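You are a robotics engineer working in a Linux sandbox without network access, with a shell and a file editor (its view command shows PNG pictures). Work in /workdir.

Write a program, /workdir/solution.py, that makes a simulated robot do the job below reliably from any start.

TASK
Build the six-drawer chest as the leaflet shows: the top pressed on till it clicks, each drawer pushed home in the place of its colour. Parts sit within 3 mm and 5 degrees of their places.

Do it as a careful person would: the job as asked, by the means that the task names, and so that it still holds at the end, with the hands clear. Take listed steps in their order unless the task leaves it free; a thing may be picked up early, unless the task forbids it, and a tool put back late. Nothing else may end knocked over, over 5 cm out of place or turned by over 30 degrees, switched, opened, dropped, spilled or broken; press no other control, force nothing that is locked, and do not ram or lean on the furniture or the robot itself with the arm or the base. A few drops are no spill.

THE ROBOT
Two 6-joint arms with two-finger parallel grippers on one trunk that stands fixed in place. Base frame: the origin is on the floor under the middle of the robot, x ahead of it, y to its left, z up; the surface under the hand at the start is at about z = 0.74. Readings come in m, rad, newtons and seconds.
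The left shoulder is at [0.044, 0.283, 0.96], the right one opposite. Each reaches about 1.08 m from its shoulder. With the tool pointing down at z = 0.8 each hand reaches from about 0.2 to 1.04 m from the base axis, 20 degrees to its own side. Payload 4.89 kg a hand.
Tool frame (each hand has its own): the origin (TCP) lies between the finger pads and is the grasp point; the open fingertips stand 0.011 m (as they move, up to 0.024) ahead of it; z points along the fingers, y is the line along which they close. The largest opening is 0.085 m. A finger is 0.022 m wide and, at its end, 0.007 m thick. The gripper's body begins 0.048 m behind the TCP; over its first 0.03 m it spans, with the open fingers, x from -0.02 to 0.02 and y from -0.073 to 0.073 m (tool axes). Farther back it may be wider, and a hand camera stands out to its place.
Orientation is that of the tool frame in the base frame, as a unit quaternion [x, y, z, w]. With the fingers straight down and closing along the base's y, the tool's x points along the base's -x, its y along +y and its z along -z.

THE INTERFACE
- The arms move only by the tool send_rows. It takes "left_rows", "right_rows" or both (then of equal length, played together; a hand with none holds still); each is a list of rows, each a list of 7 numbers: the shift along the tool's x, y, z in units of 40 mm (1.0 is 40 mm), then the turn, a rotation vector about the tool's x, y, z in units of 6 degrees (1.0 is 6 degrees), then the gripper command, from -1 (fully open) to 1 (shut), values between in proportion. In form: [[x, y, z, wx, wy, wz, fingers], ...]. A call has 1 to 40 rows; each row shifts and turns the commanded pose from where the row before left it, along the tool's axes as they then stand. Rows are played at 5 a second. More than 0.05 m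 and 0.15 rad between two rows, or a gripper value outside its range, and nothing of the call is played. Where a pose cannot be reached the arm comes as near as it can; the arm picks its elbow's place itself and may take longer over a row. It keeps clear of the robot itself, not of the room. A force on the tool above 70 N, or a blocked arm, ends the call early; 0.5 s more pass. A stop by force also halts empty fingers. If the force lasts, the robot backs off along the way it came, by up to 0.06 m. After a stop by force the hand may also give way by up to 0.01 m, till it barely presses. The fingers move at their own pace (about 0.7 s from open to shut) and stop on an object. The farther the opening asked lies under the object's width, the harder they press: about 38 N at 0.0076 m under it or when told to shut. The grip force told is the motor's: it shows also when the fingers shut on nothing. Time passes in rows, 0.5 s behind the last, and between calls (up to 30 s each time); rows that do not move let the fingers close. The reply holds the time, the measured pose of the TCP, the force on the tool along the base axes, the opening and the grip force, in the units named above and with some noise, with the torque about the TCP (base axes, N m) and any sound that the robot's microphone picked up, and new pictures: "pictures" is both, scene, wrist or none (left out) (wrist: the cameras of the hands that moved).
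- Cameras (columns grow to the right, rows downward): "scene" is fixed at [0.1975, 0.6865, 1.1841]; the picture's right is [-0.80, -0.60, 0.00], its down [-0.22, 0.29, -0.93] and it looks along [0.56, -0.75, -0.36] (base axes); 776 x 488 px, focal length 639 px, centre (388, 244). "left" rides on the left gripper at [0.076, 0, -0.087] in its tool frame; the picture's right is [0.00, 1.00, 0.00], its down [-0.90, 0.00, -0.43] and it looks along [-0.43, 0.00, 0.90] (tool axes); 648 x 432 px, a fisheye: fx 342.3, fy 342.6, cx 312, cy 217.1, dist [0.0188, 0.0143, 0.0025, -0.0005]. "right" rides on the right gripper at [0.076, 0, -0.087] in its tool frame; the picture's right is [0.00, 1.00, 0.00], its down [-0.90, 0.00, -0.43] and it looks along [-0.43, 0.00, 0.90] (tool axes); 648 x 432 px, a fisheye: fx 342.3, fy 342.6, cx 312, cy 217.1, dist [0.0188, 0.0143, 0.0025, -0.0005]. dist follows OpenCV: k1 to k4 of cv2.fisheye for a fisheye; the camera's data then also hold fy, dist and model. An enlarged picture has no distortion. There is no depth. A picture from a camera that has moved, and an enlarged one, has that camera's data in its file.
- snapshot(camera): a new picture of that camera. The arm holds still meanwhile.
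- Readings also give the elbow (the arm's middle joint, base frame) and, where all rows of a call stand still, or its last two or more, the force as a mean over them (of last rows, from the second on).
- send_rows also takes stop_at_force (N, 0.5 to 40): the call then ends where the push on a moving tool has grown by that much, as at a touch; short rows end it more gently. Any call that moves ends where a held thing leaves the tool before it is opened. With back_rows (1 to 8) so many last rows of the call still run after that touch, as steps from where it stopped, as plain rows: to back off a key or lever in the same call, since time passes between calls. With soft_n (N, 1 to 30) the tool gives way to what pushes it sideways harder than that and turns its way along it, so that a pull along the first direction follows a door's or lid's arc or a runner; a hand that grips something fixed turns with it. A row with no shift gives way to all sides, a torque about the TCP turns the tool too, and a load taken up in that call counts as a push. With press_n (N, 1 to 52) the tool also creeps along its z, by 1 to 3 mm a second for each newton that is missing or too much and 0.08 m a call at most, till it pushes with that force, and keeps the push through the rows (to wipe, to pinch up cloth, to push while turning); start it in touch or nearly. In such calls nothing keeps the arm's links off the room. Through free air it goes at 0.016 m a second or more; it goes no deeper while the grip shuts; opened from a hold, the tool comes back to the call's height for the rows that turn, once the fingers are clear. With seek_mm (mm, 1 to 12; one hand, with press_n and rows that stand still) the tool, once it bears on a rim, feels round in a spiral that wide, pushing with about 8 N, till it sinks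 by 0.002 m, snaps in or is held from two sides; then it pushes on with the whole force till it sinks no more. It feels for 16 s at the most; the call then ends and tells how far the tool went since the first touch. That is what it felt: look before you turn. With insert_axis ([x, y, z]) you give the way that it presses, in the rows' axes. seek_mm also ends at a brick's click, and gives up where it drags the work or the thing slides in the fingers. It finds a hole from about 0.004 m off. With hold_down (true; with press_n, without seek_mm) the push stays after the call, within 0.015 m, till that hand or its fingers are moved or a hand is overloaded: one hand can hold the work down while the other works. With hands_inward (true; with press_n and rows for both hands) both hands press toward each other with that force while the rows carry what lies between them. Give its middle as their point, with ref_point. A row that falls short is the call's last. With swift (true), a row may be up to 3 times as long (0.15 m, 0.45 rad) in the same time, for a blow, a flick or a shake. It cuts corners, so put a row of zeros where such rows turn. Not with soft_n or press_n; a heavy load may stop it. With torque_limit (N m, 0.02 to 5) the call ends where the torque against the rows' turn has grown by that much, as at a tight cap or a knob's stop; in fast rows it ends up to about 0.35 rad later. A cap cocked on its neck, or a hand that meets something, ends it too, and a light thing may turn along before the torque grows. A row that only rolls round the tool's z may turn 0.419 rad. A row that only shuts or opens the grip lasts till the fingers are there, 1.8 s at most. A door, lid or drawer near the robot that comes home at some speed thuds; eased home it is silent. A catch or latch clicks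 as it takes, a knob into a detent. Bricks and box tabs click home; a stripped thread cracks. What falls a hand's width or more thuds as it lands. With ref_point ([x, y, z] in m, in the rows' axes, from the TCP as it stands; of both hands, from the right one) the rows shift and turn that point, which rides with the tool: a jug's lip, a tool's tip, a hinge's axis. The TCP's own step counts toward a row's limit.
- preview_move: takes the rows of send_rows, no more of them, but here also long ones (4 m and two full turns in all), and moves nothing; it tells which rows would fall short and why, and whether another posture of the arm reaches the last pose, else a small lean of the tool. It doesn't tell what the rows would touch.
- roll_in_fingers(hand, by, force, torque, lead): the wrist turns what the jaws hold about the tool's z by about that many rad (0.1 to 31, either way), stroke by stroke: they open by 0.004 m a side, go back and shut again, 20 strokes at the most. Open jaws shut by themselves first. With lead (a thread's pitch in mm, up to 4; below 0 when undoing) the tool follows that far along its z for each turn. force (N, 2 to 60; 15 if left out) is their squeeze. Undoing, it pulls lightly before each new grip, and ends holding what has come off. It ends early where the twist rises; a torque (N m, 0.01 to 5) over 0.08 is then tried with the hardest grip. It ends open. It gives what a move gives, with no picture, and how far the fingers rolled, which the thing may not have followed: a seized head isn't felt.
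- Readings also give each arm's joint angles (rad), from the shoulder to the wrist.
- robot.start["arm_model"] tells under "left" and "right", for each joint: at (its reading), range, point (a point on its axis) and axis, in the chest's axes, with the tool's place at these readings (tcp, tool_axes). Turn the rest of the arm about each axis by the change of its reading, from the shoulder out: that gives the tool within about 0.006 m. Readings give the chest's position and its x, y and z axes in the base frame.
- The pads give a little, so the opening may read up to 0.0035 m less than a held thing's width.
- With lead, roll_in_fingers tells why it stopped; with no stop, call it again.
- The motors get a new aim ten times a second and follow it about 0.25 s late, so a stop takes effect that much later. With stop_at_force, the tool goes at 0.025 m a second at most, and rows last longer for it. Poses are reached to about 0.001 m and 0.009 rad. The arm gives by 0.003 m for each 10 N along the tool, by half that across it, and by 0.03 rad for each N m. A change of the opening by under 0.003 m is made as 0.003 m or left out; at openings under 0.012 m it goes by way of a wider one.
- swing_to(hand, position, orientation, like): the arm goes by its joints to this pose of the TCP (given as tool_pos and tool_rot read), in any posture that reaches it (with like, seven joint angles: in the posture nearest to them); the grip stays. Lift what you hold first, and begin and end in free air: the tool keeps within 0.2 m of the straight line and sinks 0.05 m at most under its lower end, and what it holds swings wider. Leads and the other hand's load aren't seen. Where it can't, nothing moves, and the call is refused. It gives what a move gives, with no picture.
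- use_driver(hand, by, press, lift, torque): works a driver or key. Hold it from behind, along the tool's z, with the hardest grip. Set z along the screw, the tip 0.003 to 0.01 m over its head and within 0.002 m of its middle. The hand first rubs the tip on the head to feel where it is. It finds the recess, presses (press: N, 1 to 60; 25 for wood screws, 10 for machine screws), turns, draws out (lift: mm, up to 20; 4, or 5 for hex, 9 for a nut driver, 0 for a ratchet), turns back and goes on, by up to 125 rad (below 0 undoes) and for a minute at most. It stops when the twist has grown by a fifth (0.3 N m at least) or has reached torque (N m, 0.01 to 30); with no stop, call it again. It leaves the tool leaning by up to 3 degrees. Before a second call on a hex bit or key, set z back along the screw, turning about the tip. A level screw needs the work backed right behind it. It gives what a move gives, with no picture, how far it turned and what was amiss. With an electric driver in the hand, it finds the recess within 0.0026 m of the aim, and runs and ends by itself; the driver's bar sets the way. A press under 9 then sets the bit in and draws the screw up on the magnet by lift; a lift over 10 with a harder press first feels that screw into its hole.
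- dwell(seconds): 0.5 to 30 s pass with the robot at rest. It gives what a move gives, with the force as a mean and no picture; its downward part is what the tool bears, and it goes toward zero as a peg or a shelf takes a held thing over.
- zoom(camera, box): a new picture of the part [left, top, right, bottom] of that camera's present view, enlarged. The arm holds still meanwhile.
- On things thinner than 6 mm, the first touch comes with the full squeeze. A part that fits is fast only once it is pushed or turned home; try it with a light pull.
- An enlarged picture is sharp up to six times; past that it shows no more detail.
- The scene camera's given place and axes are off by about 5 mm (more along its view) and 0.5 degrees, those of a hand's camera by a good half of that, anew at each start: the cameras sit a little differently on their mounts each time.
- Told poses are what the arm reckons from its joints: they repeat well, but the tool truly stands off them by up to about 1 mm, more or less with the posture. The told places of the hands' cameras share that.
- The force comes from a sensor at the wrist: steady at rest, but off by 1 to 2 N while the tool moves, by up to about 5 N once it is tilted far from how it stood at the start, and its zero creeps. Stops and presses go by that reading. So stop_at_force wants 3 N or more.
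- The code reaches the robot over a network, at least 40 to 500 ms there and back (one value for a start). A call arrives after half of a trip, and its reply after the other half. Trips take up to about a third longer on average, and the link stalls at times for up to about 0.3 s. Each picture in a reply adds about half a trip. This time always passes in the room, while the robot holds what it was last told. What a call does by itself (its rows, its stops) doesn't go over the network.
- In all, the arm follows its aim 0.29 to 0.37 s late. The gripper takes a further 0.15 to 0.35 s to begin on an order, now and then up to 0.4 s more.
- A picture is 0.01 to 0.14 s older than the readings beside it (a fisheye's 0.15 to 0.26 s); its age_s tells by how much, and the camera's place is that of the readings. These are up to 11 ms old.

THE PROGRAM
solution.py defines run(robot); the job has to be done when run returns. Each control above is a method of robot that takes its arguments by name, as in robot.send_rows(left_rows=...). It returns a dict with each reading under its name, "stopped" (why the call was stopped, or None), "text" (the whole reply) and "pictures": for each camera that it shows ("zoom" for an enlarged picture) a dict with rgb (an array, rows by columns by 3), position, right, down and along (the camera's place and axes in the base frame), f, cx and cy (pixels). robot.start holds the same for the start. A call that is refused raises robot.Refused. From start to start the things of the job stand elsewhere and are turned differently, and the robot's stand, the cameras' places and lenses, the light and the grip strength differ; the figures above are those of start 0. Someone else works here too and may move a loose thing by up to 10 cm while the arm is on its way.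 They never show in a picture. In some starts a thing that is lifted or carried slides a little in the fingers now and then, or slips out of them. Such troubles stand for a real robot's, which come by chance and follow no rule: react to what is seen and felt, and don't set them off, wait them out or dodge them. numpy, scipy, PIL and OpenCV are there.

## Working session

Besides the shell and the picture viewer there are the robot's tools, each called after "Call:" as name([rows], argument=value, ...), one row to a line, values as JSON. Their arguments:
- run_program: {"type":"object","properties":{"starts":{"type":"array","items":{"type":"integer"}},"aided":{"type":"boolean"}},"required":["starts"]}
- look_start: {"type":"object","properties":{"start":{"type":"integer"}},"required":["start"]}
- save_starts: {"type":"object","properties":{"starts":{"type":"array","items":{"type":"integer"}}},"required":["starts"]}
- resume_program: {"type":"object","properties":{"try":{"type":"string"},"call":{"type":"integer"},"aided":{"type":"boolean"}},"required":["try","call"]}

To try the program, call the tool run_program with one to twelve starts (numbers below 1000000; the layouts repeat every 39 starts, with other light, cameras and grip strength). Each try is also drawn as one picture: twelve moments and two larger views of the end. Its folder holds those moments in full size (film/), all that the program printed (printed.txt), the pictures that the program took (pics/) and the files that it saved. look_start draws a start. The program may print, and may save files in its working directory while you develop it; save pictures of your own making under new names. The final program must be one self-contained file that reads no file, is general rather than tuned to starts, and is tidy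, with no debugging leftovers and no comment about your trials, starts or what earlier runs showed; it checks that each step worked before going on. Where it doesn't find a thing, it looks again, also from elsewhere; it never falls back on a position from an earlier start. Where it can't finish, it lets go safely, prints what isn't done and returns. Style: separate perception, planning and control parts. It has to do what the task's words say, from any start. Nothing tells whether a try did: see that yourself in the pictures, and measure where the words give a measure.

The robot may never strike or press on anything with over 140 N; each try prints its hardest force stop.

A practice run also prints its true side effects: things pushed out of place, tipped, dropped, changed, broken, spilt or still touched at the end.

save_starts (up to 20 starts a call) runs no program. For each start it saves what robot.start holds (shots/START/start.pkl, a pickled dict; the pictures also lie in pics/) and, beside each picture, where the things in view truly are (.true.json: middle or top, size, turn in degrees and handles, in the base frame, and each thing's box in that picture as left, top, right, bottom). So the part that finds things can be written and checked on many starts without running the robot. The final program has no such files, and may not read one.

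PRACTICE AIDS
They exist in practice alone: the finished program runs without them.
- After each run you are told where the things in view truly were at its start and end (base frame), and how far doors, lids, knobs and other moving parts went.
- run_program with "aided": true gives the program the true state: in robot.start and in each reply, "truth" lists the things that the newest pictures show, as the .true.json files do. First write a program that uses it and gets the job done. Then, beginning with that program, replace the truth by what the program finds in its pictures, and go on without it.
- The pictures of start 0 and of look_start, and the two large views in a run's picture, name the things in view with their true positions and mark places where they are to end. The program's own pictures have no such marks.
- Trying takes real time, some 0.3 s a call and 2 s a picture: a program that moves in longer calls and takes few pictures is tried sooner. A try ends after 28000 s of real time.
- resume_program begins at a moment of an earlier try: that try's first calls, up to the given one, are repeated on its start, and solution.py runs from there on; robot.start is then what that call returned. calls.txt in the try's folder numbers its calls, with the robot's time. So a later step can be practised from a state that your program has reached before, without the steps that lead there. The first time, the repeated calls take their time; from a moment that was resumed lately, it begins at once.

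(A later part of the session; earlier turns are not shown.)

```bash
cd /workdir; cat src/p5_job.py src/dbg.py dev/build.py
```

```text
# ======================================================================================
# The job
# ======================================================================================

KIT = {DRAWER: 6, UPRIGHT: 3, BACK: 1, TOP: 1, SHELF: 4}


class Cell:
    """Both arms and the scene: safe travel, and looking at things."""

    def __init__(self, robot):
        self.robot = robot
        self.arms = {hand: Arm(robot, hand) for hand in ("left", "right")}
        self.left, self.right = self.arms.values()
        self.scene = Scene()

    def other(self, arm):
        return self.right if arm is self.left else self.left

    def clearance_for(self, arm):
        """A function that tells how clear the arm and its load would be at a tool pose."""
        obstacles = Boxes.joined([self.scene.obstacles(arm.held), self.scene.walls])
        neighbour = self.other(arm).boxes()

        def clearance(tool):
            load = [arm.held.shape.hull.at(tool @ arm.in_hand)] if arm.held else []
            moving = Boxes.joined([arm.boxes(tool), *load])
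            return min(moving.clearance(obstacles), moving.clearance(neighbour) - 15)
        return clearance

    def route(self, arm, goal):
        return plan_route(arm.reach, arm.aim, goal, self.clearance_for(arm))

    def travel(self, arm, goal):
        corners = self.route(arm, goal)
        if corners is None and not self.other(arm).held:
            self.park(self.other(arm))
            corners = self.route(arm, goal)
        if corners is None:
            raise Trouble(f"the {arm.hand} arm has no free way to {goal[:3, 3].round()}")
        arm.move(*corners)

    def home(self, arm):
        """Where an arm waits: out of the other's way, and the right one clear of the window."""
        middle = self.scene.frame.pose[1, 3] if self.scene.frame else 0
        return tool_pose((470, middle + (500 if arm is self.left else -280), 1120), 0, 0)

    def park(self, arm):
        home = self.home(arm)
        if np.linalg.norm(offset(arm.tool, home)[0]) > 10:
            corners = self.route(arm, home)
            if corners is None:
                raise Trouble(f"the {arm.hand} arm has no free way back")
            arm.move(*corners)

    def look(self, arm, points):
        blockers = Boxes.joined(gripper_boxes(each.opening).at(each.tool) for each in self.arms.values())
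        return arm.camera.look(arm.tool, points, blockers)

    def viewpoints(self, arm, target, distances, yaw, pitch):
        """The poses from which the arm can view the target, the near ones in the given direction first."""
        clearance = self.clearance_for(arm)
        choices = sorted(itertools.product(spread(90, 15), range(0, 60, 10), distances),
                         key=lambda each: np.hypot((each[0] - yaw) / 2, each[1] - pitch) + each[2] / 4)
        tools = (viewing_pose(target, *choice) for choice in choices)
        return (tool for tool in tools if arm.reach.spare(tool) > 10 and clearance(tool) > 15)

    def go_to_view(self, arm, target, distance, yaw=0, pitch=10):
        for tool in itertools.islice(self.viewpoints(arm, target, distance + np.array([0, 45, 90]), yaw, pitch), 10):
            corners = self.route(arm, tool)
            if corners:
                return arm.move(*corners)
        raise Trouble(f"the {arm.hand} camera finds no place to view {np.round(target)} from")

    def view_region(self, arm, middle, half_size, yaw=0, pitch=10):
        """A picture of a level rectangle."""
        self.go_to_view(arm, middle, 430, yaw, pitch)
        return self.look(arm, middle + np.array(list(itertools.product((-1, 1), (-1, 1), (0,)))) * (*half_size, 0))

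    def nearer_arm(self, point):
        return self.left if point[1] > 0 else self.right


class Survey:
    """Finds the frame, calibrates the cameras on it, finds the parts and reads the leaflet."""

    def __init__(self, cell):
        self.cell, self.scene = cell, cell.scene

    def run(self):
        self.find_frame()
        self.calibrate()
        self.read_leaflet()
        self.find_parts()

    def find_frame(self):
        cell = self.cell
        for y, yaw in ((-80, 0), (160, 0), (-260, 0), (-80, 30), (160, -30)):
            middle = np.array([820, y, self.scene.board_height])
            arm = cell.nearer_arm(middle)
            cell.park(cell.other(arm))
            view = cell.view_region(arm, middle + (0, 0, 50), (160, 200), yaw)
            poses = level_poses(FRAME, [view], middle, (160, 200), spread(20, 5))
            found = find(FRAME, [view], poses, 1, arm_error=(3, 0.3))
            if found:
                self.scene.frame = found[0]
                return
        raise Trouble("the chest's frame is not to be seen")

    def calibrate(self):
        """Views the frame from several sides, which tells both its place and the cameras' mounting."""
        cell, frame = self.cell, self.scene.frame
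        middle = transform(frame.pose, (0, 0, 65))
        views = []
        for arm in (cell.right, cell.left):
            cell.park(cell.other(arm))
            tools = most_different(list(cell.viewpoints(arm, middle, [360], 0, 0)), 4)
            for tool in sorted(tools, key=lambda each: -arm.side * heading(each @ turn(y=180)), reverse=True):
                cell.travel(arm, tool)
                views.append(cell.look(arm, frame.hull.corners()))
        freedom = {frame: ((6, 6, 6, FIXED, FIXED, 2), (0, 0, 0))}
        refine(views, [frame], freedom, (4, 4, *COARSE_TO_FINE, 0.12), arm_error=(0.3, 0.03), mount_error=(6, 0.4))
        debug_print("frame", describe(frame.pose), [round(support(frame, [view]), 2) for view in views])  # DBG
        debug_print("mounts", [describe(arm.camera.mount_error) for arm in cell.arms.values()])  # DBG
        if min(support(frame, views[:4]), support(frame, views[4:])) < FOUND:
            raise Trouble("the pictures of the frame do not agree")

    def read_leaflet(self):
        """Reads the drawers' colours from two places, which also tells where the leaflet stands."""
        cell, frame = self.cell, self.scene.frame
        readings, sightlines = [], []
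        for y, yaw in ((-250, 0), (-250, -30), (-400, 0), (-100, 0), (-250, 30), (100, 0), (300, 0), (300, 30)):
            middle = transform(frame.pose, (150, y, 40))
            arm = cell.nearer_arm(middle)
            cell.park(cell.other(arm))
            cell.go_to_view(arm, middle, 330, yaw, 30)
            wide = cell.look(arm, middle + np.array([(0, -170, -40), (0, 170, 60)]))
            glimpse = read_leaflet(wide, least_fill=0.1)
            if not glimpse:
                continue
            spot = wide.pose[:3, 3] + 330 * wide.ray(glimpse[1])
            close = cell.look(arm, spot + np.array([(0, -55, 0), (0, 55, 0)]))
            reading = read_leaflet(close, least_fill=0.3)
            if reading:
                readings.append(reading[0])
                sightlines.append((close.pose[:3, 3], close.ray(reading[1])))
                if readings.count(reading[0]) == 2:
                    drawing = triangulate(sightlines)
                    self.scene.colours = reading[0]
                    self.scene.leaflet = Boxes.spanning([((-25, 200), (-190, 190), (-50, 220))]).at(pose(drawing))
                    debug_print("leaflet", reading[0], drawing.round())  # DBG
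                    return
        raise Trouble("the leaflet's drawing of the finished chest cannot be read")

    def find_parts(self):
        """Looks all over the board, from other sides as long as a loose part is missing."""
        cell, scene = self.cell, self.scene
        scene.parts = [part for part in scene.parts if part.seat is not None]
        scene.surveyed = False
        views = []
        for yaw, x in ((0, -80), (35, -40), (-35, -120), (0, -180)):
            for y in (-380, -220, -40, 180, 340):
                middle = transform(scene.frame.pose, (x, y, 20))
                arm = cell.nearer_arm(middle)
                cell.park(cell.other(arm))
                views.append(cell.view_region(arm, middle, (170, 170), yaw))
            missing = self.search(views)
            if not missing:
                scene.surveyed = True
                return
        raise Trouble("not to be seen: " + ", ".join(missing))

    def search(self, views):
        """Adds the parts that the views show and the scene lacks; gives the names of those still missing."""
        scene, missing = self.scene, []
        for shape, count in KIT.items():
            count -= sum(part.shape is shape for part in scene.parts)
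            if count:
                middle = transform(scene.frame.pose, (-70, 0, RISER_HEIGHT if shape is SHELF else 0))
                found = []
                for yaws in (spread(180, 5)[:-1],) if shape is DRAWER else (spread(15, 5), spread(90, 5)[:-1]):
                    if len(found) < count:
                        poses = level_poses(shape, views, middle, (220, 520), heading(scene.frame.pose) + yaws)
                        found += find(shape, views, poses, count - len(found), scene.bodies + found)
                scene.parts += found
                missing += [shape.name] * (count - len(found))
                debug_print("found", [(each.name, describe(inverse(scene.frame.pose) @ each.pose)) for each in found])  # DBG
        return missing
import time as _time
_T0 = _time.time()
def debug_print(*a):
    with open("log.txt", "a") as f: print(f"[{_time.time()-_T0:4.0f}]", *a, file=f)
def describe(m):
    return "(%.2f %.2f %.2f | %.2f %.2f %.2f)" % (*m[:3, 3], *Rotation.from_matrix(m[:3, :3]).as_euler("xyz", degrees=True))
_N = [0]
def overlay(view, bodies, others=()):
    im = ((view.rgb[:, :, ::-1] / 255.) ** 0.8 * 255).astype(np.uint8).copy()
    for b in bodies:
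        s = Sighting(view, b, [*bodies, *others])
        if not len(s.edges): continue
        pts, across, off, st, w = s.measure(0.2)
        ok = ((np.abs(off) < 1.6 * w[:, None]) & (st > 0)).any(1)
        for q, k in zip(view.project(pts)[0], ok):
            cv2.circle(im, tuple(((q - 0.5) * 16).astype(int)), 8, (0, 255, 0) if k else (255, 0, 255), -1, cv2.LINE_AA, 4)
    return im
def debug_draw(tag, views, bodies, others=()):
    _N[0] += 1
    cv2.imwrite(f"d{_N[0]:03d}_{tag.replace(' ', '_')}.jpg", np.hstack([overlay(v, bodies, others) for v in views]), [cv2.IMWRITE_JPEG_QUALITY, 92])
import pickle as _pickle, base64 as _b64
VERBOSE = [False]
def debug_reply(arm, reply):
    extra = [l for l in reply["text"].split("\n") if not l.startswith(("left_", "right_", "time:", "chest ", "left joints allow", "right joints allow"))]
    extra = [l for l in extra if not l.startswith("stops so far")]
    if any("leant" in l for l in extra): print("LEANT", arm.robot.n, extra)
    if VERBOSE[0] or extra or reply["stopped"]:
        d, a = offset(arm.aim, arm.tool)
        debug_print(f"    #{arm.robot.n} t={reply['time']:.0f}", arm.hand, arm.tool[:3, 3].round(1), "err", (arm.tool[:3, 3] - arm.aim[:3, 3]).round(1), a.round(1), "F", arm.force.round(1), "T", reply[arm.hand + "_ft_torque"], "gap", round(arm.opening, 1), "|", " / ".join(extra)[:400])
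class Counting:
    def __init__(s, robot, n=0):
        s._r = robot; s.n = n; s.start = dict(robot.start); s.Refused = robot.Refused; s.last = robot.start
    def __getattr__(s, name):
        f = getattr(s._r, name)
        def call(*a, **k):
            s.n += 1; s.last = f(*a, **k); return s.last
        return call
SHAPES = lambda: {s.name: s for s in (FRAME, UPRIGHT, BACK, TOP, SHELF, DRAWER)}
def checkpoint(b, tag):
    sc = b.scene; bodies = sc.bodies
    st = dict(n=b.robot.n, tag=tag, bodies=[(x.shape.name, x.pose, x.colour, x.seat) for x in bodies], colours=sc.colours,
              leaflet=(sc.leaflet.centres, sc.leaflet.axes, sc.leaflet.halves), model=b.robot.start["arm_model"],
              arms={h: (a.aim, a.command, a.camera.mount_error, bodies.index(a.held) if a.held else None, a.in_hand, a.grip and (a.grip.tool, a.grip.width, a.grip.opening)) for h, a in b.arms.items()})
    _pickle.dump(st, open(f"state_{b.robot.n:04d}.pkl", "wb"))
    debug_print(f"CHECKPOINT call {b.robot.n} t={b.robot.last.get('time')} {tag}")
def restore(b, st):
    bodies = [Body(SHAPES()[n], p, c, s) for n, p, c, s in st["bodies"]]
    sc = b.scene; sc.frame, sc.parts, sc.colours, sc.leaflet, sc.surveyed = bodies[0], bodies[1:], st["colours"], Boxes(*st["leaflet"]), True
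    for h, (aim, cmd, me, held, inh, grip) in st["arms"].items():
        a = b.arms[h]; a.aim, a.command, a.camera.mount_error, a.in_hand = aim, cmd, me, inh
        a.grip = grip and Grip(*grip)
        a.held = bodies[held] if held is not None else None
STATE = None
def debug_robot(robot):
    r = Counting(robot, STATE["n"] if STATE else 0)
    if STATE: r.start["arm_model"] = STATE["model"]
    return r
"""build.py [final] [state=PATH] [extra=FILE]: assembles solution.py from src/"""
import sys, glob, base64, re
args = dict(a.split('=') if '=' in a else (a, 1) for a in sys.argv[1:])
text = '\n\n'.join(open(f).read().rstrip('\n') + '\n' for f in sorted(glob.glob('/workdir/src/p[0-9]_*.py')))
if 'final' in args:
    text = ''.join(l for l in text.splitlines(True) if not l.rstrip().endswith('# DBG'))
else:
    text += '\n\n' + open('/workdir/src/dbg.py').read()
    if 'state' in args:
        text += '\nSTATE = _pickle.loads(_b64.b64decode(%r))\n' % base64.b64encode(open(args['state'], 'rb').read())
    if 'v' in args: text += '\nVERBOSE[0] = True\n'
    if 'extra' in args: text += '\n' + open(args['extra']).read()
compile(text, 'solution.py', 'exec')
open('/workdir/solution.py', 'w').write(text); print(len(text.splitlines()), 'lines')
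```

```bash
cd /workdir; cat src/p6_build.py; cat dev/fake.py dev/t_plan.py dev/lib.py dev/plan_all.sh dev/mont.py
```

```text
class Handler:
    """Takes parts up, measures them in the fingers, hands them over and puts them down."""

    HOVER = 55.0

    def __init__(self, cell):
        self.cell, self.scene = cell, cell.scene

    def room(self, arm, tool, opening, part):
        """How clear the arm would be of the scene, but for the part, and of the other arm at its home."""
        boxes, other = arm.boxes(tool, opening), self.cell.other(arm)
        return min(boxes.clearance(self.scene.obstacles(part)), boxes.clearance(self.scene.walls) - 14,
                   boxes.clearance(other.boxes(self.cell.home(other))) - 35)

    def ease_at(self, arm, part, grip, places, opening):
        """How easily the arm can hold the part at the places; negative if it cannot."""
        tools = [place @ grip.tool for place in places]
        spare = min(arm.reach.spare(tool) for tool in tools)
        if spare < 0:
            return spare
        return min(spare / 8, min(self.room(arm, tool, opening, part) for tool in tools) - 1, 6)

    def ease(self, arm, part, grip, places):
        """How easily the arm can take the part by this grip and bring it to the places."""
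        ease = self.ease_at(arm, part, grip, [shift(z=z) @ part.pose for z in (0, 18, 36, self.HOVER)], grip.opening)
        return min(ease, self.ease_at(arm, part, grip, places, grip.width + 10)) if ease > 0 and places else ease

    def easiest(self, parts, grips, places):
        """The arm, part and grip that suit best, or None; of equals, the arm on whose side the part lies."""
        ways = list(itertools.product(self.cell.arms.values(), parts, grips))
        eases = [self.ease(*way, places) * (1 + way[0].side * way[1].centre[1] / 5000) for way in ways]
        debug_print("  eases", np.round(eases, 1).tolist() if len(eases) < 20 else max(eases))  # DBG
        return ways[np.argmax(eases)] if ways and max(eases) > 0 else None

    def still_there(self, arm, part):
        """Looks at a resting part once more; tells whether it is where it was thought to be."""
        view, others = self.cell.look(arm, part.hull.corners()), self.scene.without(part)
        seen = Body(part.shape, part.pose)
        refine([view], [seen], resting_freedom(seen), COARSE_TO_FINE, others)
        rating = support(seen, [view], others, least=0.1)
        debug_print("  still there", part.name, round(rating, 2), describe(inverse(part.pose) @ seen.pose))  # DBG
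        debug_draw("there " + part.name, [view], [seen], others)  # DBG
        if rating >= FOUND:
            if len(part.shape.marks):
                right_way_round(seen, [view], others)
            part.pose = seen.pose
        return rating >= FOUND

    def close_in(self, arm, part, grip):
        """From above the part, goes down and grips it."""
        goal = part.pose @ grip.tool
        above = shift(z=arm.tool[2, 3] - goal[2, 3]) @ goal
        arm.move(above)
        if arm.feel(goal, force=6, step=5):
            arm.move(above, step=15)
            raise Trouble(f"the fingers met something on their way down to the {part.name}")
        arm.grasp(part, grip)

    def pick(self, arm, part, grip):
        cell, planned = self.cell, part.pose
        cell.park(cell.other(arm))
        arm.set_opening(grip.opening)
        cell.travel(arm, shift(z=self.HOVER) @ part.pose @ grip.tool)
        if not self.still_there(arm, part) or np.linalg.norm(offset(planned, part.pose)[0]) > 10:
            raise Trouble(f"the {part.name} is no longer where it was")
        self.close_in(arm, part, grip)
        arm.move(shift(z=self.HOVER) @ arm.aim, step=12)

    def release(self, arm, opening, away):
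        arm.let_go(opening)
        arm.move(pose(away) @ arm.aim, step=15)

    def put_down(self, arm, place):
        part = arm.held
        self.cell.travel(arm, arm.tool_for(shift(z=30) @ place))
        self.gauge(arm, part.hull.corners())
        arm.move(arm.tool_for(shift(z=8) @ place), step=15)
        arm.feel(arm.tool_for(shift(z=-1) @ place), force=4, step=2)
        self.release(arm, arm.grip.opening, (0, 0, self.HOVER))
        part.pose = place

    def hand_over(self, giver, place, grip):
        """Passes a plate to the other hand, which grips it from the other end."""
        part, taker = giver.held, self.cell.other(giver)
        self.cell.travel(giver, giver.tool_for(place))
        part.pose = part.pose @ turn(z=180)
        giver.hold(part)
        taker.set_opening(grip.opening)
        self.cell.travel(taker, shift(z=self.HOVER) @ part.pose @ grip.tool)
        self.gauge(giver, part.hull.corners(), taker)
        self.close_in(taker, part, grip)
        self.release(giver, giver.grip.opening, (0, 0, self.HOVER))
        self.cell.park(giver)

    def watch(self, helper, target):
        """Brings the free hand's camera to view the target from its own side."""
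        self.cell.go_to_view(helper, target, 300, -80 * helper.side, 40)

    def gauge(self, arm, points, helper=None):
        """Measures the held part against the frame, in pictures of the given points."""
        part, scene = arm.held, self.scene
        views = [self.cell.look(each, points) for each in (arm, helper) if each]
        before = arm.in_hand  # DBG
        rating = fit_held(part, arm.tool, scene.frame, views, scene.without(part, scene.frame))
        scene.follow_frame()
        arm.hold(part)
        debug_print("  gauge", part.name, round(rating, 2), "moved", describe(inverse(before) @ arm.in_hand), "frame", describe(scene.frame.pose))  # DBG
        debug_print("        part in frame", describe(inverse(scene.frame.pose) @ part.pose))  # DBG
        debug_draw("gauge " + part.name, views, [part, scene.frame], scene.without(part, scene.frame))  # DBG
        if rating < FOUND:
            raise Trouble(f"the {part.name} is not seen where the fingers should have it")


def box_corners(x, y, z):
    return np.array(list(itertools.product(x, y, z)), float)


class Builder:
    """The steps of the leaflet."""

    def __init__(self, cell):
        self.cell, self.scene, self.handler = cell, cell.scene, Handler(cell)

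    def at(self, relative):
        return self.scene.frame.pose @ relative

    def seated(self, part, seat):
        part.seat = seat
        self.scene.follow_frame()

    def fetch(self, shape, grips, places):
        way = self.handler.easiest(self.scene.loose(shape), grips, places)
        if not way:
            raise Trouble(f"no hand can bring a {shape.name} to its place")
        self.handler.pick(*way)
        return way[:2]

    def place_upright(self, seat):
        arm, part = self.fetch(UPRIGHT, [plate_grip(UPRIGHT, 0, 45)], [self.at(seat) @ shift(z=z) for z in (0, 134)])
        self.thread(arm, seat)
        arm.feel(arm.tool_for(self.at(seat) @ shift(z=-1.5)), force=8, step=5)
        debug_print("  down", describe(inverse(self.at(seat)) @ part.pose), arm.force)  # DBG
        self.handler.release(arm, 24, (0, 0, 40))
        self.seated(part, seat)

    def place_back(self, seat):
        """The hand that reaches the rack passes the sheet to the one that reaches the back of the frame."""
        cell, handler = self.cell, self.handler
        giver, part = self.fetch(BACK, [plate_grip(BACK, -45, 45)], [])
        arm, grip = cell.other(giver), plate_grip(BACK, -33, 50)
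        handler.hand_over(giver, shift(650, 0, self.scene.board_height + 150) @ turn(z=-90 * giver.side), grip)
        checkpoint(self.cell, "handed over")  # DBG
        seat = seat if arm is cell.right else seat @ turn(z=180)
        self.thread(arm, seat)
        # The fingers cannot follow the sheet quite to the floor; it slides down the last bit by itself.
        lowest = next(z for z in range(30) if handler.room(arm, arm.tool_for(self.at(seat) @ shift(z=z)), 14, part) > 1.5)
        met = arm.feel(arm.tool_for(self.at(seat) @ shift(z=lowest)), force=8, step=5)
        debug_print("  down", lowest, met, describe(inverse(self.at(seat)) @ part.pose), arm.force)  # DBG
        handler.release(arm, 14, (0, 0, 40))
        self.seated(part, seat)

    def thread(self, arm, seat):
        """Threads the held plate into its two grooves, one corner after the other."""
        part, helper = arm.held, self.cell.other(arm)
        half = part.shape.solid.halves[:, 0].max()
        corners = np.array([(-half, 0, 0), (half, 0, 0)])
        tilt = np.degrees(1.75 / half)

        def entering(along, aside, height, tilt):
            return self.at(seat) @ shift(along, aside, POST_TOP - FLOOR + height) @ about(corners[0], turn(y=-tilt))

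        self.cell.travel(arm, arm.tool_for(entering(0, 0, 14, tilt)))
        self.handler.watch(helper, entering(0, 0, 30, 0)[:3, 3])
        region = transform(entering(0, 0, 0, 0), box_corners((-half - 15, half + 15), (-15, 15), (-30, 125)))
        self.handler.gauge(arm, region, helper)
        for aside in (0, 0, 0.4, -0.4, 0.8, -0.8):
            arm.move(arm.tool_for(entering(0.7, aside, 3, tilt)), step=10)
            self.handler.gauge(arm, region, helper)
            arm.settle(entering(0.7, aside, 3, tilt), corners, (0.4, 0.25, 0.6))
            for along, height, lean in ((0.7, -4.5, tilt), (-0.7, -4.5, tilt), (-0.3, -7, 0), (0, -20, 0)):
                met = arm.feel(arm.tool_for(entering(along, aside, height, lean)), force=3.5, step=1)
                debug_print("  stage", height, met, transform(inverse(entering(0, 0, 0, 0)) @ part.pose, corners).round(2).tolist(), arm.force)  # DBG
                if met:
                    self.handler.gauge(arm, region, helper)  # DBG
                    break
            else:
                return
            arm.move(shift(z=8) @ arm.aim, step=4)
        raise Trouble(f"the {part.name} does not go into its grooves")

    def place_top(self, seat):
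        grips = [top_grip(side, pitch) for side in (-1, 1) for pitch in (0, 12, 24)]
        arm, part = self.fetch(TOP, grips, [self.at(seat) @ shift(z=z) for z in (0, 25)])
        helper = self.cell.other(arm)
        self.cell.travel(arm, arm.tool_for(self.at(seat) @ shift(z=20)))
        self.handler.watch(helper, self.at(seat)[:3, 3])
        region = transform(self.at(seat), box_corners((-65, 65), (-85, 85), (-50, 25)))
        self.handler.gauge(arm, region, helper)
        holes = box_corners((-57.3,), (-65.8, 65.8), (0,))
        arm.settle(self.at(seat) @ shift(z=11), holes, (0.5, 0.5, 1))
        checkpoint(self.cell, "top hovering")  # DBG
        for force in (5, 20, 35):  # DBG
            met = arm.feel(arm.tool_for(self.at(seat) @ shift(z=-12)), force=force, step=1)
            debug_print("  down", met, describe(inverse(self.at(seat)) @ part.pose), arm.force)  # DBG
            if "click" in arm.text: break  # DBG
        self.handler.gauge(arm, region, helper)  # DBG
        self.handler.release(arm, 45, (0, 0, 40))
        self.seated(part, seat)

    def place_shelf(self, seat):
        arm, part = self.fetch(SHELF, [shelf_grip(35)], [self.at(seat) @ shift(-out, 0, 2) for out in (134, 28)])
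        self.slide_in(arm, seat, 134, 28, 2)
        self.push_home(arm, part, seat, (0, 0, -1), 28)

    def place_drawer(self, seat, colour, lift):
        handler, drawers = self.handler, self.scene.loose(DRAWER, colour)
        grips = [drawer_grip(18, 0, 25, opening) for opening in (68, 61)]
        places = [self.at(seat) @ shift(-out, 0, lift) for out in (134, 43)]
        way = handler.easiest(drawers, grips, places) or handler.easiest([self.turn_round(drawers)], grips, places)
        if not way:
            raise Trouble(f"no hand can bring a {colour} drawer to its place")
        arm, part, _ = way
        handler.pick(*way)
        self.slide_in(arm, seat, 134, 43, lift)
        self.push_home(arm, part, seat, (KNOB[0][0], 0, np.mean(KNOB[2])), 43)

    def turn_round(self, drawers):
        """Puts one of the drawers down in front of the chest, with its knob toward the robot."""
        handler = self.handler
        places = [self.at(shift(-160, -10) @ turn(z=yaw) @ shift(-52)) for yaw in (0, 25, -25, 50, -50)]
        for grips in drawer_grips():
            for place in places:
                way = handler.easiest(drawers, grips, [place, shift(z=handler.HOVER) @ place])
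                if way:
                    handler.pick(*way)
                    handler.put_down(way[0], place)
                    return way[1]
        raise Trouble(f"no hand can take a {drawers[0].name} where it lies")

    def slide_in(self, arm, seat, start, end, lift):
        """Feeds the held part into its opening, till only so much of it stands out that the fingers stay clear."""
        part = arm.held
        ends = np.array([(0, 0, 0), (112, 0, 0)])
        self.cell.travel(arm, arm.tool_for(self.at(seat) @ shift(-start, 0, lift)))
        region = transform(self.at(seat), box_corners((-start + 25, 10), (-45, 45), (-12, 45)))
        for aside in (0, 0, 0.5, -0.5):
            self.handler.gauge(arm, region)
            arm.settle(self.at(seat) @ shift(-start + 14, aside, lift), ends, (2, 0.4, max(0.3, lift / 3)))
            met = arm.feel(arm.tool_for(self.at(seat) @ shift(-end, aside, lift)), force=4, step=4)
            debug_print("  slid", met, describe(inverse(self.at(seat)) @ part.pose), arm.force)  # DBG
            if not met:
                break
            arm.move(arm.tool_for(self.at(seat) @ shift(-start, 0, lift)), step=10)
        else:
            raise Trouble(f"the {part.name} does not go into its opening")
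        arm.move(shift(z=0.3 - lift) @ arm.aim)
        self.handler.release(arm, arm.grip.opening, (-55, 0, 10))

    def push_home(self, arm, part, seat, spot, out):
        """Pushes the part in with the shut fingers, at a spot on its front."""
        def pushing(short):
            return self.at(pushing_pose(transform(seat, spot) - (short, 0, 0), 35))

        part.pose = self.at(seat) @ shift(-out)
        arm.set_opening(0)
        arm.move(pushing(out + 8), step=15)
        met = arm.feel(pushing(0), force=5, step=3)
        debug_print("  pushed", met, offset(pushing(0), arm.tool)[0].round(1), arm.force)  # DBG
        arm.move(pushing(50), step=15)
        self.seated(part, seat)

    def steps(self):
        """Each step's seat and what to do, in the order of the leaflet."""
        steps = [(seat, self.place_upright, ()) for seat in UPRIGHT_SEATS]
        steps += [(BACK_SEAT, self.place_back, ()), (TOP_SEAT, self.place_top, ())]
        steps += [(seat, self.place_shelf, ()) for seat in SHELF_SEATS]
        for seats, colours, lift in zip(DRAWER_SEATS, self.scene.colours, (0.65, 1.4, 2)):
            steps += [(seat, self.place_drawer, (colour, lift)) for seat, colour in zip(seats, colours)]
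        return steps


def run(robot):
    robot = debug_robot(robot)  # DBG
    cell = Cell(robot)
    if STATE: restore(cell, STATE)  # DBG
    else:  # DBG
        Survey(cell).run()
    checkpoint(cell, "surveyed")  # DBG
    builder = Builder(cell)
    for seat, place, details in builder.steps():
        if any(part.seat is not None and np.allclose(part.seat[:3, 3], seat[:3, 3]) for part in cell.scene.parts): continue  # DBG
        debug_print("STEP", place.__name__, seat[:3, 3], details)  # DBG
        place(seat, *details)
        checkpoint(cell, "placed")  # DBG
    for arm in cell.arms.values():
        cell.park(arm)
"""a kinematic stand-in for the robot, for checking plans offline"""
exec(open('/workdir/dev/lib.py').read())
class FakeRobot:
    class Refused(Exception): pass
    def __init__(s, start):
        s.start=pickle.load(open(f'/workdir/shots/{start}/start.pkl','rb')); s.n=0; s.t=0; s.last=s.start
        s.T={h:pose(1000*np.array(s.start[h+'_tool_pos']),Rotation.from_quat(s.start[h+'_tool_rot']).as_matrix()) for h in('left','right')}; s.g={'left':-1,'right':-1}
    def snapshot(s,camera): return s.start
    def send_rows(s,pictures=None,**k):
        s.n+=1
        for h in s.T:
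            for r in k.get(h+'_rows',[]):
                assert np.linalg.norm(r[:3])*40<=50 and np.linalg.norm(r[3:6])*6<=8.59, r
                s.T[h]=s.T[h]@pose(np.array(r[:3])*40)@turn(*np.array(r[3:6])*6); s.g[h]=r[6]; s.t+=.2
        s.t+=.7; o=dict(stopped=None,text='time:',time=s.t)
        for h,T in s.T.items(): o.update({h+'_tool_pos':T[:3,3]/1000,h+'_tool_rot':Rotation.from_matrix(T[:3,:3]).as_quat(),h+'_ft_force':[0,0,0],h+'_ft_torque':[0,0,0],h+'_finger_gap':.0426*(1-s.g[h])})
        return o
def true_scene(start):
    th={}
    for t in json.load(open(f'/workdir/shots/{start}/pics/000_scene.true.json'))['things']: th[tuple(t['centre'])]=t
    for c in('left','right'):
        for t in json.load(open(f'/workdir/shots/{start}/pics/000_{c}.true.json'))['things']: th[tuple(t['centre'])]=t
    sc=Scene()
    for t in th.values():
        n=t['name']; x,y,_=np.array(t['centre'])*1000; yaw=t['yaw']
        T=shift(x,y,752)@turn(z=yaw+90)
        if 'frame' in n: sc.frame=Body(FRAME,T)
        elif 'upright' in n: sc.parts.append(Body(UPRIGHT,T))
        elif 'back' in n: sc.parts.append(Body(BACK,T@turn(z=-90)))
        elif 'shelf' in n: sc.parts.append(Body(SHELF,T@shift(-57,0,12)))
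        elif 'top' in n: sc.parts.append(Body(TOP,T))
        elif 'drawer' in n: sc.parts.append(Body(DRAWER,T@shift(-47,0,0),n.split()[1]))
    return sc
"""dry run of the build on true scenes, with a kinematic robot and no pictures"""
exec(open('/workdir/dev/fake.py').read())
import traceback
def debug_reply(*a): pass
def debug_draw(*a): pass
def checkpoint(*a): pass
LOG=[]
def debug_print(*a): LOG.append(' '.join(map(str,a)))
Handler.still_there=lambda s,a,p: True
Handler.gauge=lambda s,*a,**k: None
def grasp(self,part,grip):
    self.command=1-2*grip.width/FULL_OPENING; self.set_opening(grip.width); self.grip=grip; self.hold(part)
Arm.grasp=grasp
_tr=Builder.turn_round
def tr(s,*a):
    p=_tr(s,*a); NOTE.append('staged(w%.0f)'%[a for a in s.cell.arms.values() if a.grip and a.grip.width!=55.2][-1].grip.width); return p
Builder.turn_round=tr
for start in map(int,sys.argv[1:] or range(20)):
    t=time.time(); r=FakeRobot(start); cell=Cell(r); sc=true_scene(start); NOTE=[]
    if sc.frame is None: sc.frame=Body(FRAME,pose(np.mean([p.pose[:3,3] for p in sc.parts if p.shape is UPRIGHT],0)-(34,222,0)))
    sc.colours=[['yellow','blue'],['blue','red'],['red','yellow']]; sc.surveyed=True
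    sc.leaflet=Boxes.spanning([((-25,200),(-190,190),(-50,220))]).at(sc.frame.pose@shift(200,-245,26))
    cell.scene=sc; b=Builder(cell)
    try:
        for seat,place,details in b.steps():
            LOG.clear(); place(seat,*details); NOTE+=[l for l in LOG if 'down' in l and place.__name__=='place_back']
        for a in cell.arms.values(): cell.park(a)
        print(start,len(sc.parts),'ok',round(r.t),'s',round(time.time()-t),[n[:12] for n in NOTE])
    except Trouble as e:
        print(start,len(sc.parts),'FAIL',place.__name__,seat[:3,3],details,e,[l for l in LOG if 'ease' in l][:3])
"""offline access to the program's parts"""
import glob, json, sys, pickle, time
for _f in sorted(glob.glob('/workdir/src/p[0-9]_*.py'))+['/workdir/src/dbg.py']:
    exec(compile(open(_f).read(), _f, 'exec'))
np.set_printoptions(precision=2, suppress=True, linewidth=160)
class FakeCam:
    def __init__(s, c=None):
        s.mount_error = np.eye(4) if c is None else pose(np.array(c[:3])*1000) @ turn(*np.degrees(c[3:]))
ON_TOOL = pose((76,0,-87), Rotation.from_matrix(np.array([[0,1,0],[-.9026,0,-.4305],[-.4305,0,.9026]]).T).as_matrix())
def loadv(path, cam, gap=85):
    d = json.load(open(path.replace('.png', '.json'))); d['rgb'] = cv2.imread(path)[:, :, ::-1].copy()
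    v = View(d, cam, None); v.tool = v.told @ inverse(ON_TOOL); v.blockers = gripper_boxes(gap).at(v.tool); return v
def tile(ims, cols, out='/tmp/m.png', size=None):
    if size: ims=[cv2.resize(i,(size,size*i.shape[0]//i.shape[1]),interpolation=cv2.INTER_AREA) for i in ims]
    h=max(i.shape[0] for i in ims); w=max(i.shape[1] for i in ims)
    ims=[cv2.copyMakeBorder(i,0,h-i.shape[0]+3,0,w-i.shape[1]+3,cv2.BORDER_CONSTANT) for i in ims]
    while len(ims)%cols: ims.append(ims[0]*0)
    cv2.imwrite(out,np.vstack([np.hstack(ims[i:i+cols]) for i in range(0,len(ims),cols)]))
def debug_print(*a): print(*a)
def zooms(run): return sorted(glob.glob(f'/workdir/runs/{run}/pics/*_zoom.png'))
cd /workdir; (python3 dev/t_plan.py 0 1 2 3 4 5 6 7 8 9 > /tmp/a.txt 2>&1 & python3 dev/t_plan.py 10 11 12 13 14 15 16 17 18 19 > /tmp/b.txt 2>&1; wait); cat /tmp/a.txt /tmp/b.txt | cut -c1-260
import sys, cv2, numpy as np
def mont(files,out='/tmp/m.png',cols=3,size=648):
    ims=[]
    for f in files:
        im=cv2.imread(f); s=size/max(im.shape[:2]); im=cv2.resize(im,None,fx=s,fy=s,interpolation=cv2.INTER_AREA if s<1 else cv2.INTER_CUBIC)
        cv2.putText(im,f.split('/')[-1],(5,18),0,0.6,(255,0,255),2); ims.append(im)
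    h=max(i.shape[0] for i in ims)
    ims=[cv2.copyMakeBorder(i,0,h-i.shape[0],0,size-i.shape[1],cv2.BORDER_CONSTANT) for i in ims]
    while len(ims)%cols: ims.append(ims[0]*0)
    cv2.imwrite(out,np.vstack([np.hstack(ims[i:i+cols]) for i in range(0,len(ims),cols)]))
if __name__=='__main__':
    a=sys.argv[1:]; mont(a[3:],a[0],int(a[1]),int(a[2]))
```

```bash
cd /workdir; ls runs/012_start1 | head -100; tail -60 runs/012_start1/log.txt | cut -c1-330; tail -30 runs/012_start1/calls.txt | cut -c1-200; ls runs | tail -8
```

```text
calls.txt
d001_there_back_sheet.jpg
d002_gauge_back_sheet.jpg
d003_gauge_back_sheet.jpg
d004_gauge_back_sheet.jpg
d005_there_top.jpg
d006_gauge_top.jpg
d007_gauge_top.jpg
d008_there_shelf.jpg
d009_gauge_shelf.jpg
d010_there_shelf.jpg
d011_gauge_shelf.jpg
d012_there_shelf.jpg
d013_gauge_shelf.jpg
d014_gauge_shelf.jpg
d015_there_shelf.jpg
d016_gauge_shelf.jpg
d017_there_yellow_drawer.jpg
d018_gauge_yellow_drawer.jpg
d019_gauge_yellow_drawer.jpg
d020_gauge_yellow_drawer.jpg
d021_gauge_yellow_drawer.jpg
film
film.png
log.txt
pics
printed.txt
solution.py
state_0121.pkl
state_0140.pkl
state_0155.pkl
state_0170.pkl
state_0177.pkl
state_0196.pkl
state_0216.pkl
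state_0242.pkl
state_0260.pkl
[ 759]     #256 t=620 left [ 729.1 -150.9  865.1] err [ 0.4  1.7 -0.3] [ 0.  -0.2  0. ] F [0.9 0.7 0.6] T [-0.15, 0.19, -0.08] gap 68.0 | 
[ 760]     #257 t=622 left [ 729.1 -150.9  865.1] err [0. 0. 0.] [-0. -0. -0.] F [1.3 0.6 0.6] T [-0.12, 0.19, -0.06] gap 0.0 | 
[ 763]     #258 t=624 left [ 747.1 -153.5  852.9] err [-0.2 -0.4  0.1] [ 0.2  0.1 -0. ] F [1.3 0.4 1.1] T [-0.14, 0.22, -0.07] gap 0.0 | 
[ 770]     #259 t=628 left [ 783.5 -154.   852.8] err [ 0.2 -1.   0. ] [ 0.2  0.1 -0. ] F [1.1 0.6 1.3] T [-0.13, 0.25, -0.05] gap 0.0 | 
[ 770]   pushed False [-0.1 -1.   0.1] [1.1  0.57 1.33]
[ 772]     #260 t=630 left [ 733.5 -153.6  853.5] err [ 0.2 -0.5  0.6] [ 0.2  0.1 -0. ] F [1.  0.9 1.2] T [-0.14, 0.28, -0.08] gap 0.0 | 
[ 772] CHECKPOINT call 260 t=630.0 placed
[ 772] STEP place_drawer [-61.35  32.9   10.  ] ('yellow', 0.65)
[ 772]   eases [-135.9, -135.9, -36.9, -36.9, 6.4, 6.4, -0.7, 3.1]
[ 777]     #261 t=635 left [ 471.2  378.8 1122.1] err [ 1.2 -1.5  2.1] [-0.1  0.2  0.1] F [-0.3  0.6  1.1] T [0.05, 0.03, 0.0] gap 0.0 | 
[ 779]     #262 t=636 right [ 469.8 -397.2 1121.7] err [ 0.1 -0.1 -0.1] [ 0.  0. -0.] F [-0.4 -0.2  0.1] T [0.05, -0.05, 0.02] gap 61.1 | 
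[ 782]     #263 t=640 right [ 869.2 -361.9  838.4] err [-0.  -0.5 -0.4] [ 0.2  0.  -0.1] F [-0.4  0.8 -0.7] T [-0.09, -0.24, -0.04] gap 61.1 | 
[ 785]   still there yellow drawer 1.0 (0.61 -0.65 -0.61 | 0.00 -0.00 -0.04)
[ 787]     #265 t=642 right [ 870.5 -362.   838.5] err [0.7 0.1 0.1] [ 0.2  0.  -0.2] F [-1.1  0.8 -0.6] T [-0.08, -0.22, -0.01] gap 61.1 | 
[ 790]     #266 t=646 right [ 869.7 -362.2  783. ] err [-0.1 -0.1 -0.2] [ 0.2  0.  -0.2] F [-1.2  0.6 -0.4] T [-0.02, -0.21, 0.01] gap 61.1 | 
[ 793]     #267 t=648 right [ 869.7 -362.3  783.3] err [-0.1 -0.2  0.1] [-0.1  0.  -0.1] F [-1.2  0.7  1.5] T [-0.07, -0.22, -0.01] gap 54.1 | 
[ 796]     #268 t=651 right [ 868.9 -362.6  837.6] err [-0.9 -0.5 -0.6] [ 0.  0. -0.] F [-1.2  0.6 -1.4] T [-0.05, -0.19, -0.03] gap 54.1 | 
[ 805]     #269 t=657 right [690.3 -87.7 793.7] err [ 0.3 -0.3 -0.1] [ 0.1 -0.1 -0.1] F [-1.4  0.8 -1.4] T [-0.03, -0.23, 0.01] gap 54.1 | 
[ 808]   gauge yellow drawer 1.0 moved (0.78 0.02 -0.17 | 0.12 -0.01 0.06) frame (866.66 -119.44 752.11 | 0.07 0.08 0.04)
[ 808]         part in frame (-193.43 31.83 11.03 | 0.00 -0.09 0.24)
[ 810]     #271 t=660 right [702.2 -86.6 793. ] err [-0.2  0.1 -0.3] [-0.1 -0.1 -0.2] F [-1.2  0.7 -1.2] T [-0.07, -0.22, -0.01] gap 54.1 | 
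[ 813]     #272 t=662 right [702.3 -86.5 793.1] err [-0.1  0.2 -0.2] [-0.   0.   0.2] F [-1.3  0.6 -1.4] T [-0.04, -0.22, 0.0] gap 54.1 | 
[ 813]   settled after 2 [[-0.15, 0.31, -0.17], [-0.15, -0.1, -0.25]]
[ 816]     #273 t=663 right [709.9 -87.2 792.7] err [0. 0. 0.] [0. 0. 0.] F [-2.9  1.1 -1.5] T [-0.06, -0.23, 0.03] gap 54.1 | stopped in row 4 (right hand): the force on the tool changed by as much as was asked; the commanded pose now lies on the row's line, as far along as the tool got
[ 816]   slid True (-112.61 -0.44 0.13 | 0.08 0.15 -0.10) [-2.9  1.1 -1.5]
[ 818]     #274 t=665 right [688.3 -86.1 793.7] err [-0.1  0.6  0.4] [-0.   0.   0.2] F [-1.3  0.6 -1.2] T [-0.04, -0.16, -0.01] gap 54.1 | 
[ 821]   gauge yellow drawer 0.99 moved (-0.00 -0.14 -0.06 | -0.02 -0.02 -0.05) frame (866.35 -119.55 751.98 | 0.07 0.08 -0.03)
[ 821]         part in frame (-195.24 33.34 11.13 | 0.08 0.02 -0.19)
[ 823]     #276 t=668 right [701.7 -85.2 793.7] err [-0.5  1.3  0.5] [0.  0.  0.2] F [-1.5  0.8 -1.7] T [-0.07, -0.28, -0.02] gap 54.1 | 
[ 826]     #277 t=670 right [702.7 -85.9 793.7] err [0.5 0.6 0.5] [ 0.1 -0.3  0.3] F [-1.3  0.7 -1.2] T [-0.05, -0.2, -0.01] gap 54.1 | 
[ 829]     #278 t=672 right [702.6 -86.2 793.4] err [0.4 0.3 0.2] [-0.1 -0.1 -0.2] F [-1.2  1.  -1.6] T [-0.09, -0.22, -0.01] gap 54.1 | 
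[ 831]     #279 t=674 right [702.5 -86.2 793.7] err [0.3 0.3 0.5] [-0.1 -0.1 -0.2] F [-1.5  0.6 -1.6] T [-0.08, -0.26, -0.02] gap 54.1 | 
[ 834]     #280 t=676 right [702.2 -86.5 793.1] err [ 0.  -0.  -0.1] [0.1 0.  0.3] F [-1.4  0.8 -1.4] T [-0.09, -0.2, -0.02] gap 54.1 | 
[ 836]     #281 t=678 right [702.2 -86.8 793.3] err [ 0.  -0.3  0.1] [-0.1  0.2 -0.2] F [-1.   0.8 -1.3] T [-0.09, -0.17, -0.02] gap 54.1 | 
[ 836]   settled after 6 [[-0.1, -0.44, 0.17], [-0.11, 0.07, -0.31]]
[ 839]     #282 t=680 right [709.9 -86.6 792.8] err [0. 0. 0.] [0. 0. 0.] F [-3.   0.7 -1.2] T [-0.07, -0.18, -0.05] gap 54.1 | stopped in row 4 (right hand): the force on the tool changed by as much as was asked; the commanded pose now lies on the row's line, as far along as the tool got
[ 839]   slid True (-112.40 -0.19 0.33 | 0.01 0.24 0.15) [-3.   0.7 -1.2]
[ 842]     #283 t=682 right [688.5 -85.9 793.6] err [0.3 0.5 0.4] [-0.1 -0.1 -0.1] F [-1.   0.6 -1.4] T [-0.03, -0.13, 0.0] gap 54.1 | 
[ 844]   gauge yellow drawer 1.0 moved (0.32 -0.03 -0.52 | -0.08 -0.04 0.06) frame (866.26 -119.73 751.83 | 0.07 0.08 -0.10)
[ 844]         part in frame (-194.59 33.33 10.63 | -0.08 -0.16 0.28)
[ 846]     #285 t=684 right [701.8 -85.4 793.7] err [-0.   0.6  0.1] [ 0.2 -0.3  0.1] F [-1.2  0.5 -1.7] T [-0.03, -0.24, 0.0] gap 54.1 | 
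[ 849]     #286 t=686 right [701.8 -85.2 794.1] err [-0.   0.8  0.5] [ 0.3 -0.2  0.1] F [-1.6  0.5 -1.3] T [-0.03, -0.26, 0.0] gap 54.1 | 
[ 851]     #287 t=688 right [701.8 -86.  794. ] err [-0.  -0.   0.4] [ 0.3 -0.   0.1] F [-1.8  0.7 -1.1] T [-0.06, -0.26, 0.0] gap 54.1 | 
[ 853]     #288 t=690 right [701.8 -85.9 794.1] err [-0.   0.1  0.5] [ 0.2 -0.4  0.1] F [-1.   0.5 -1.2] T [-0.04, -0.17, 0.0] gap 54.1 | 
[ 856]     #289 t=692 right [701.8 -85.6 793.6] err [-0.   0.4  0. ] [-0.1 -0.3  0.2] F [-1.5  0.5 -1.4] T [-0.05, -0.22, -0.01] gap 54.1 | 
[ 858]     #290 t=694 right [701.9 -85.8 793.7] err [0.1 0.2 0.1] [-0.2 -0.  -0.1] F [-1.1  0.5 -1.4] T [-0.02, -0.19, 0.01] gap 54.1 | 
[ 861]     #291 t=696 right [702.1 -85.7 793.9] err [0.3 0.3 0.3] [-0.1 -0.   0.2] F [-1.4  0.6 -1.8] T [-0.05, -0.21, 0.0] gap 54.1 | 
[ 861]   settled after 7 [[0.28, 0.39, 0.34], [0.28, 0.1, 0.37]]
[ 865]     #292 t=698 right [709.9 -86.2 793. ] err [0. 0. 0.] [0. 0. 0.] F [-1.9  0.8 -2. ] T [-0.07, -0.24, -0.01] gap 54.1 | stopped in row 4 (right hand): the force on the tool changed by as much as was asked; the commanded pose now lies on the row's line, as far along as the tool got
[ 865]   slid True (-111.92 0.40 0.10 | 0.13 -0.02 -0.15) [-1.9  0.8 -2. ]
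[ 868]     #293 t=700 right [687.8 -86.7 794.8] err [-0.  -0.3  1.2] [ 0.2 -0.  -0.4] F [-1.6  0.8 -1. ] T [-0.07, -0.19, -0.03] gap 54.1 | 
[ 870]   gauge yellow drawer 1.0 moved (-0.48 -0.15 0.31 | 0.01 0.07 0.03) frame (866.16 -119.62 751.74 | 0.07 0.08 0.01)
[ 870]         part in frame (-195.68 32.46 12.27 | -0.32 0.05 0.27)
[ 873]     #295 t=702 right [701.9 -87.  793.6] err [-0.2  0.   0.4] [-0.2  0.  -0.2] F [-1.6  0.6 -1.4] T [-0.03, -0.26, 0.0] gap 54.1 | 
[ 875]     #296 t=704 right [701.8 -86.7 793.7] err [-0.3  0.3  0.5] [ 0.1 -0.2  0.1] F [-1.3  0.4 -1.1] T [-0.01, -0.18, 0.02] gap 54.1 | 
[ 878]     #297 t=706 right [701.5 -87.1 793.4] err [-0.6 -0.1  0.2] [-0.1  0.2 -0.2] F [-1.5  0.7 -1.6] T [-0.04, -0.22, 0.0] gap 54.1 | 
[ 878]   settled after 3 [[-0.69, -0.14, 0.27], [-0.69, 0.31, -0.04]]
[ 881]     #298 t=708 right [709.9 -86.9 793.1] err [0. 0. 0.] [0. 0. 0.] F [-2.2  0.9 -1.8] T [-0.08, -0.21, -0.02] gap 54.1 | stopped in row 4 (right hand): the force on the tool changed by as much as was asked; the commanded pose now lies on the row's line, as far along as the tool got
[ 881]   slid True (-112.29 -0.49 0.64 | -0.07 0.16 0.20) [-2.2  0.9 -1.8]
[ 884]     #299 t=710 right [688.1 -86.2 793.2] err [-0.   0.3  0. ] [0.1 0.  0.2] F [-1.5  0.6 -1.4] T [-0.04, -0.23, -0.01] gap 54.1 | 
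270 657.6 s zoom
271 659.8 s send_rows
272 661.7 s send_rows
273 663.4 s send_rows
274 665.4 s send_rows
275 665.7 s zoom
276 667.9 s send_rows
277 669.9 s send_rows
278 671.9 s send_rows
279 673.9 s send_rows
280 675.8 s send_rows
281 677.8 s send_rows
282 679.5 s send_rows
283 681.5 s send_rows
284 681.9 s zoom
285 684.0 s send_rows
286 685.9 s send_rows
287 687.9 s send_rows
288 689.8 s send_rows
289 691.8 s send_rows
290 693.8 s send_rows
291 695.8 s send_rows
292 697.5 s send_rows
293 699.5 s send_rows
294 699.8 s zoom
295 702.0 s send_rows
296 704.0 s send_rows
297 706.0 s send_rows
298 707.7 s send_rows
299 709.7 s send_rows
008_start11
008_start19
009_start0
010_start0
011_start0
011_start1
011_start16
012_start1
```

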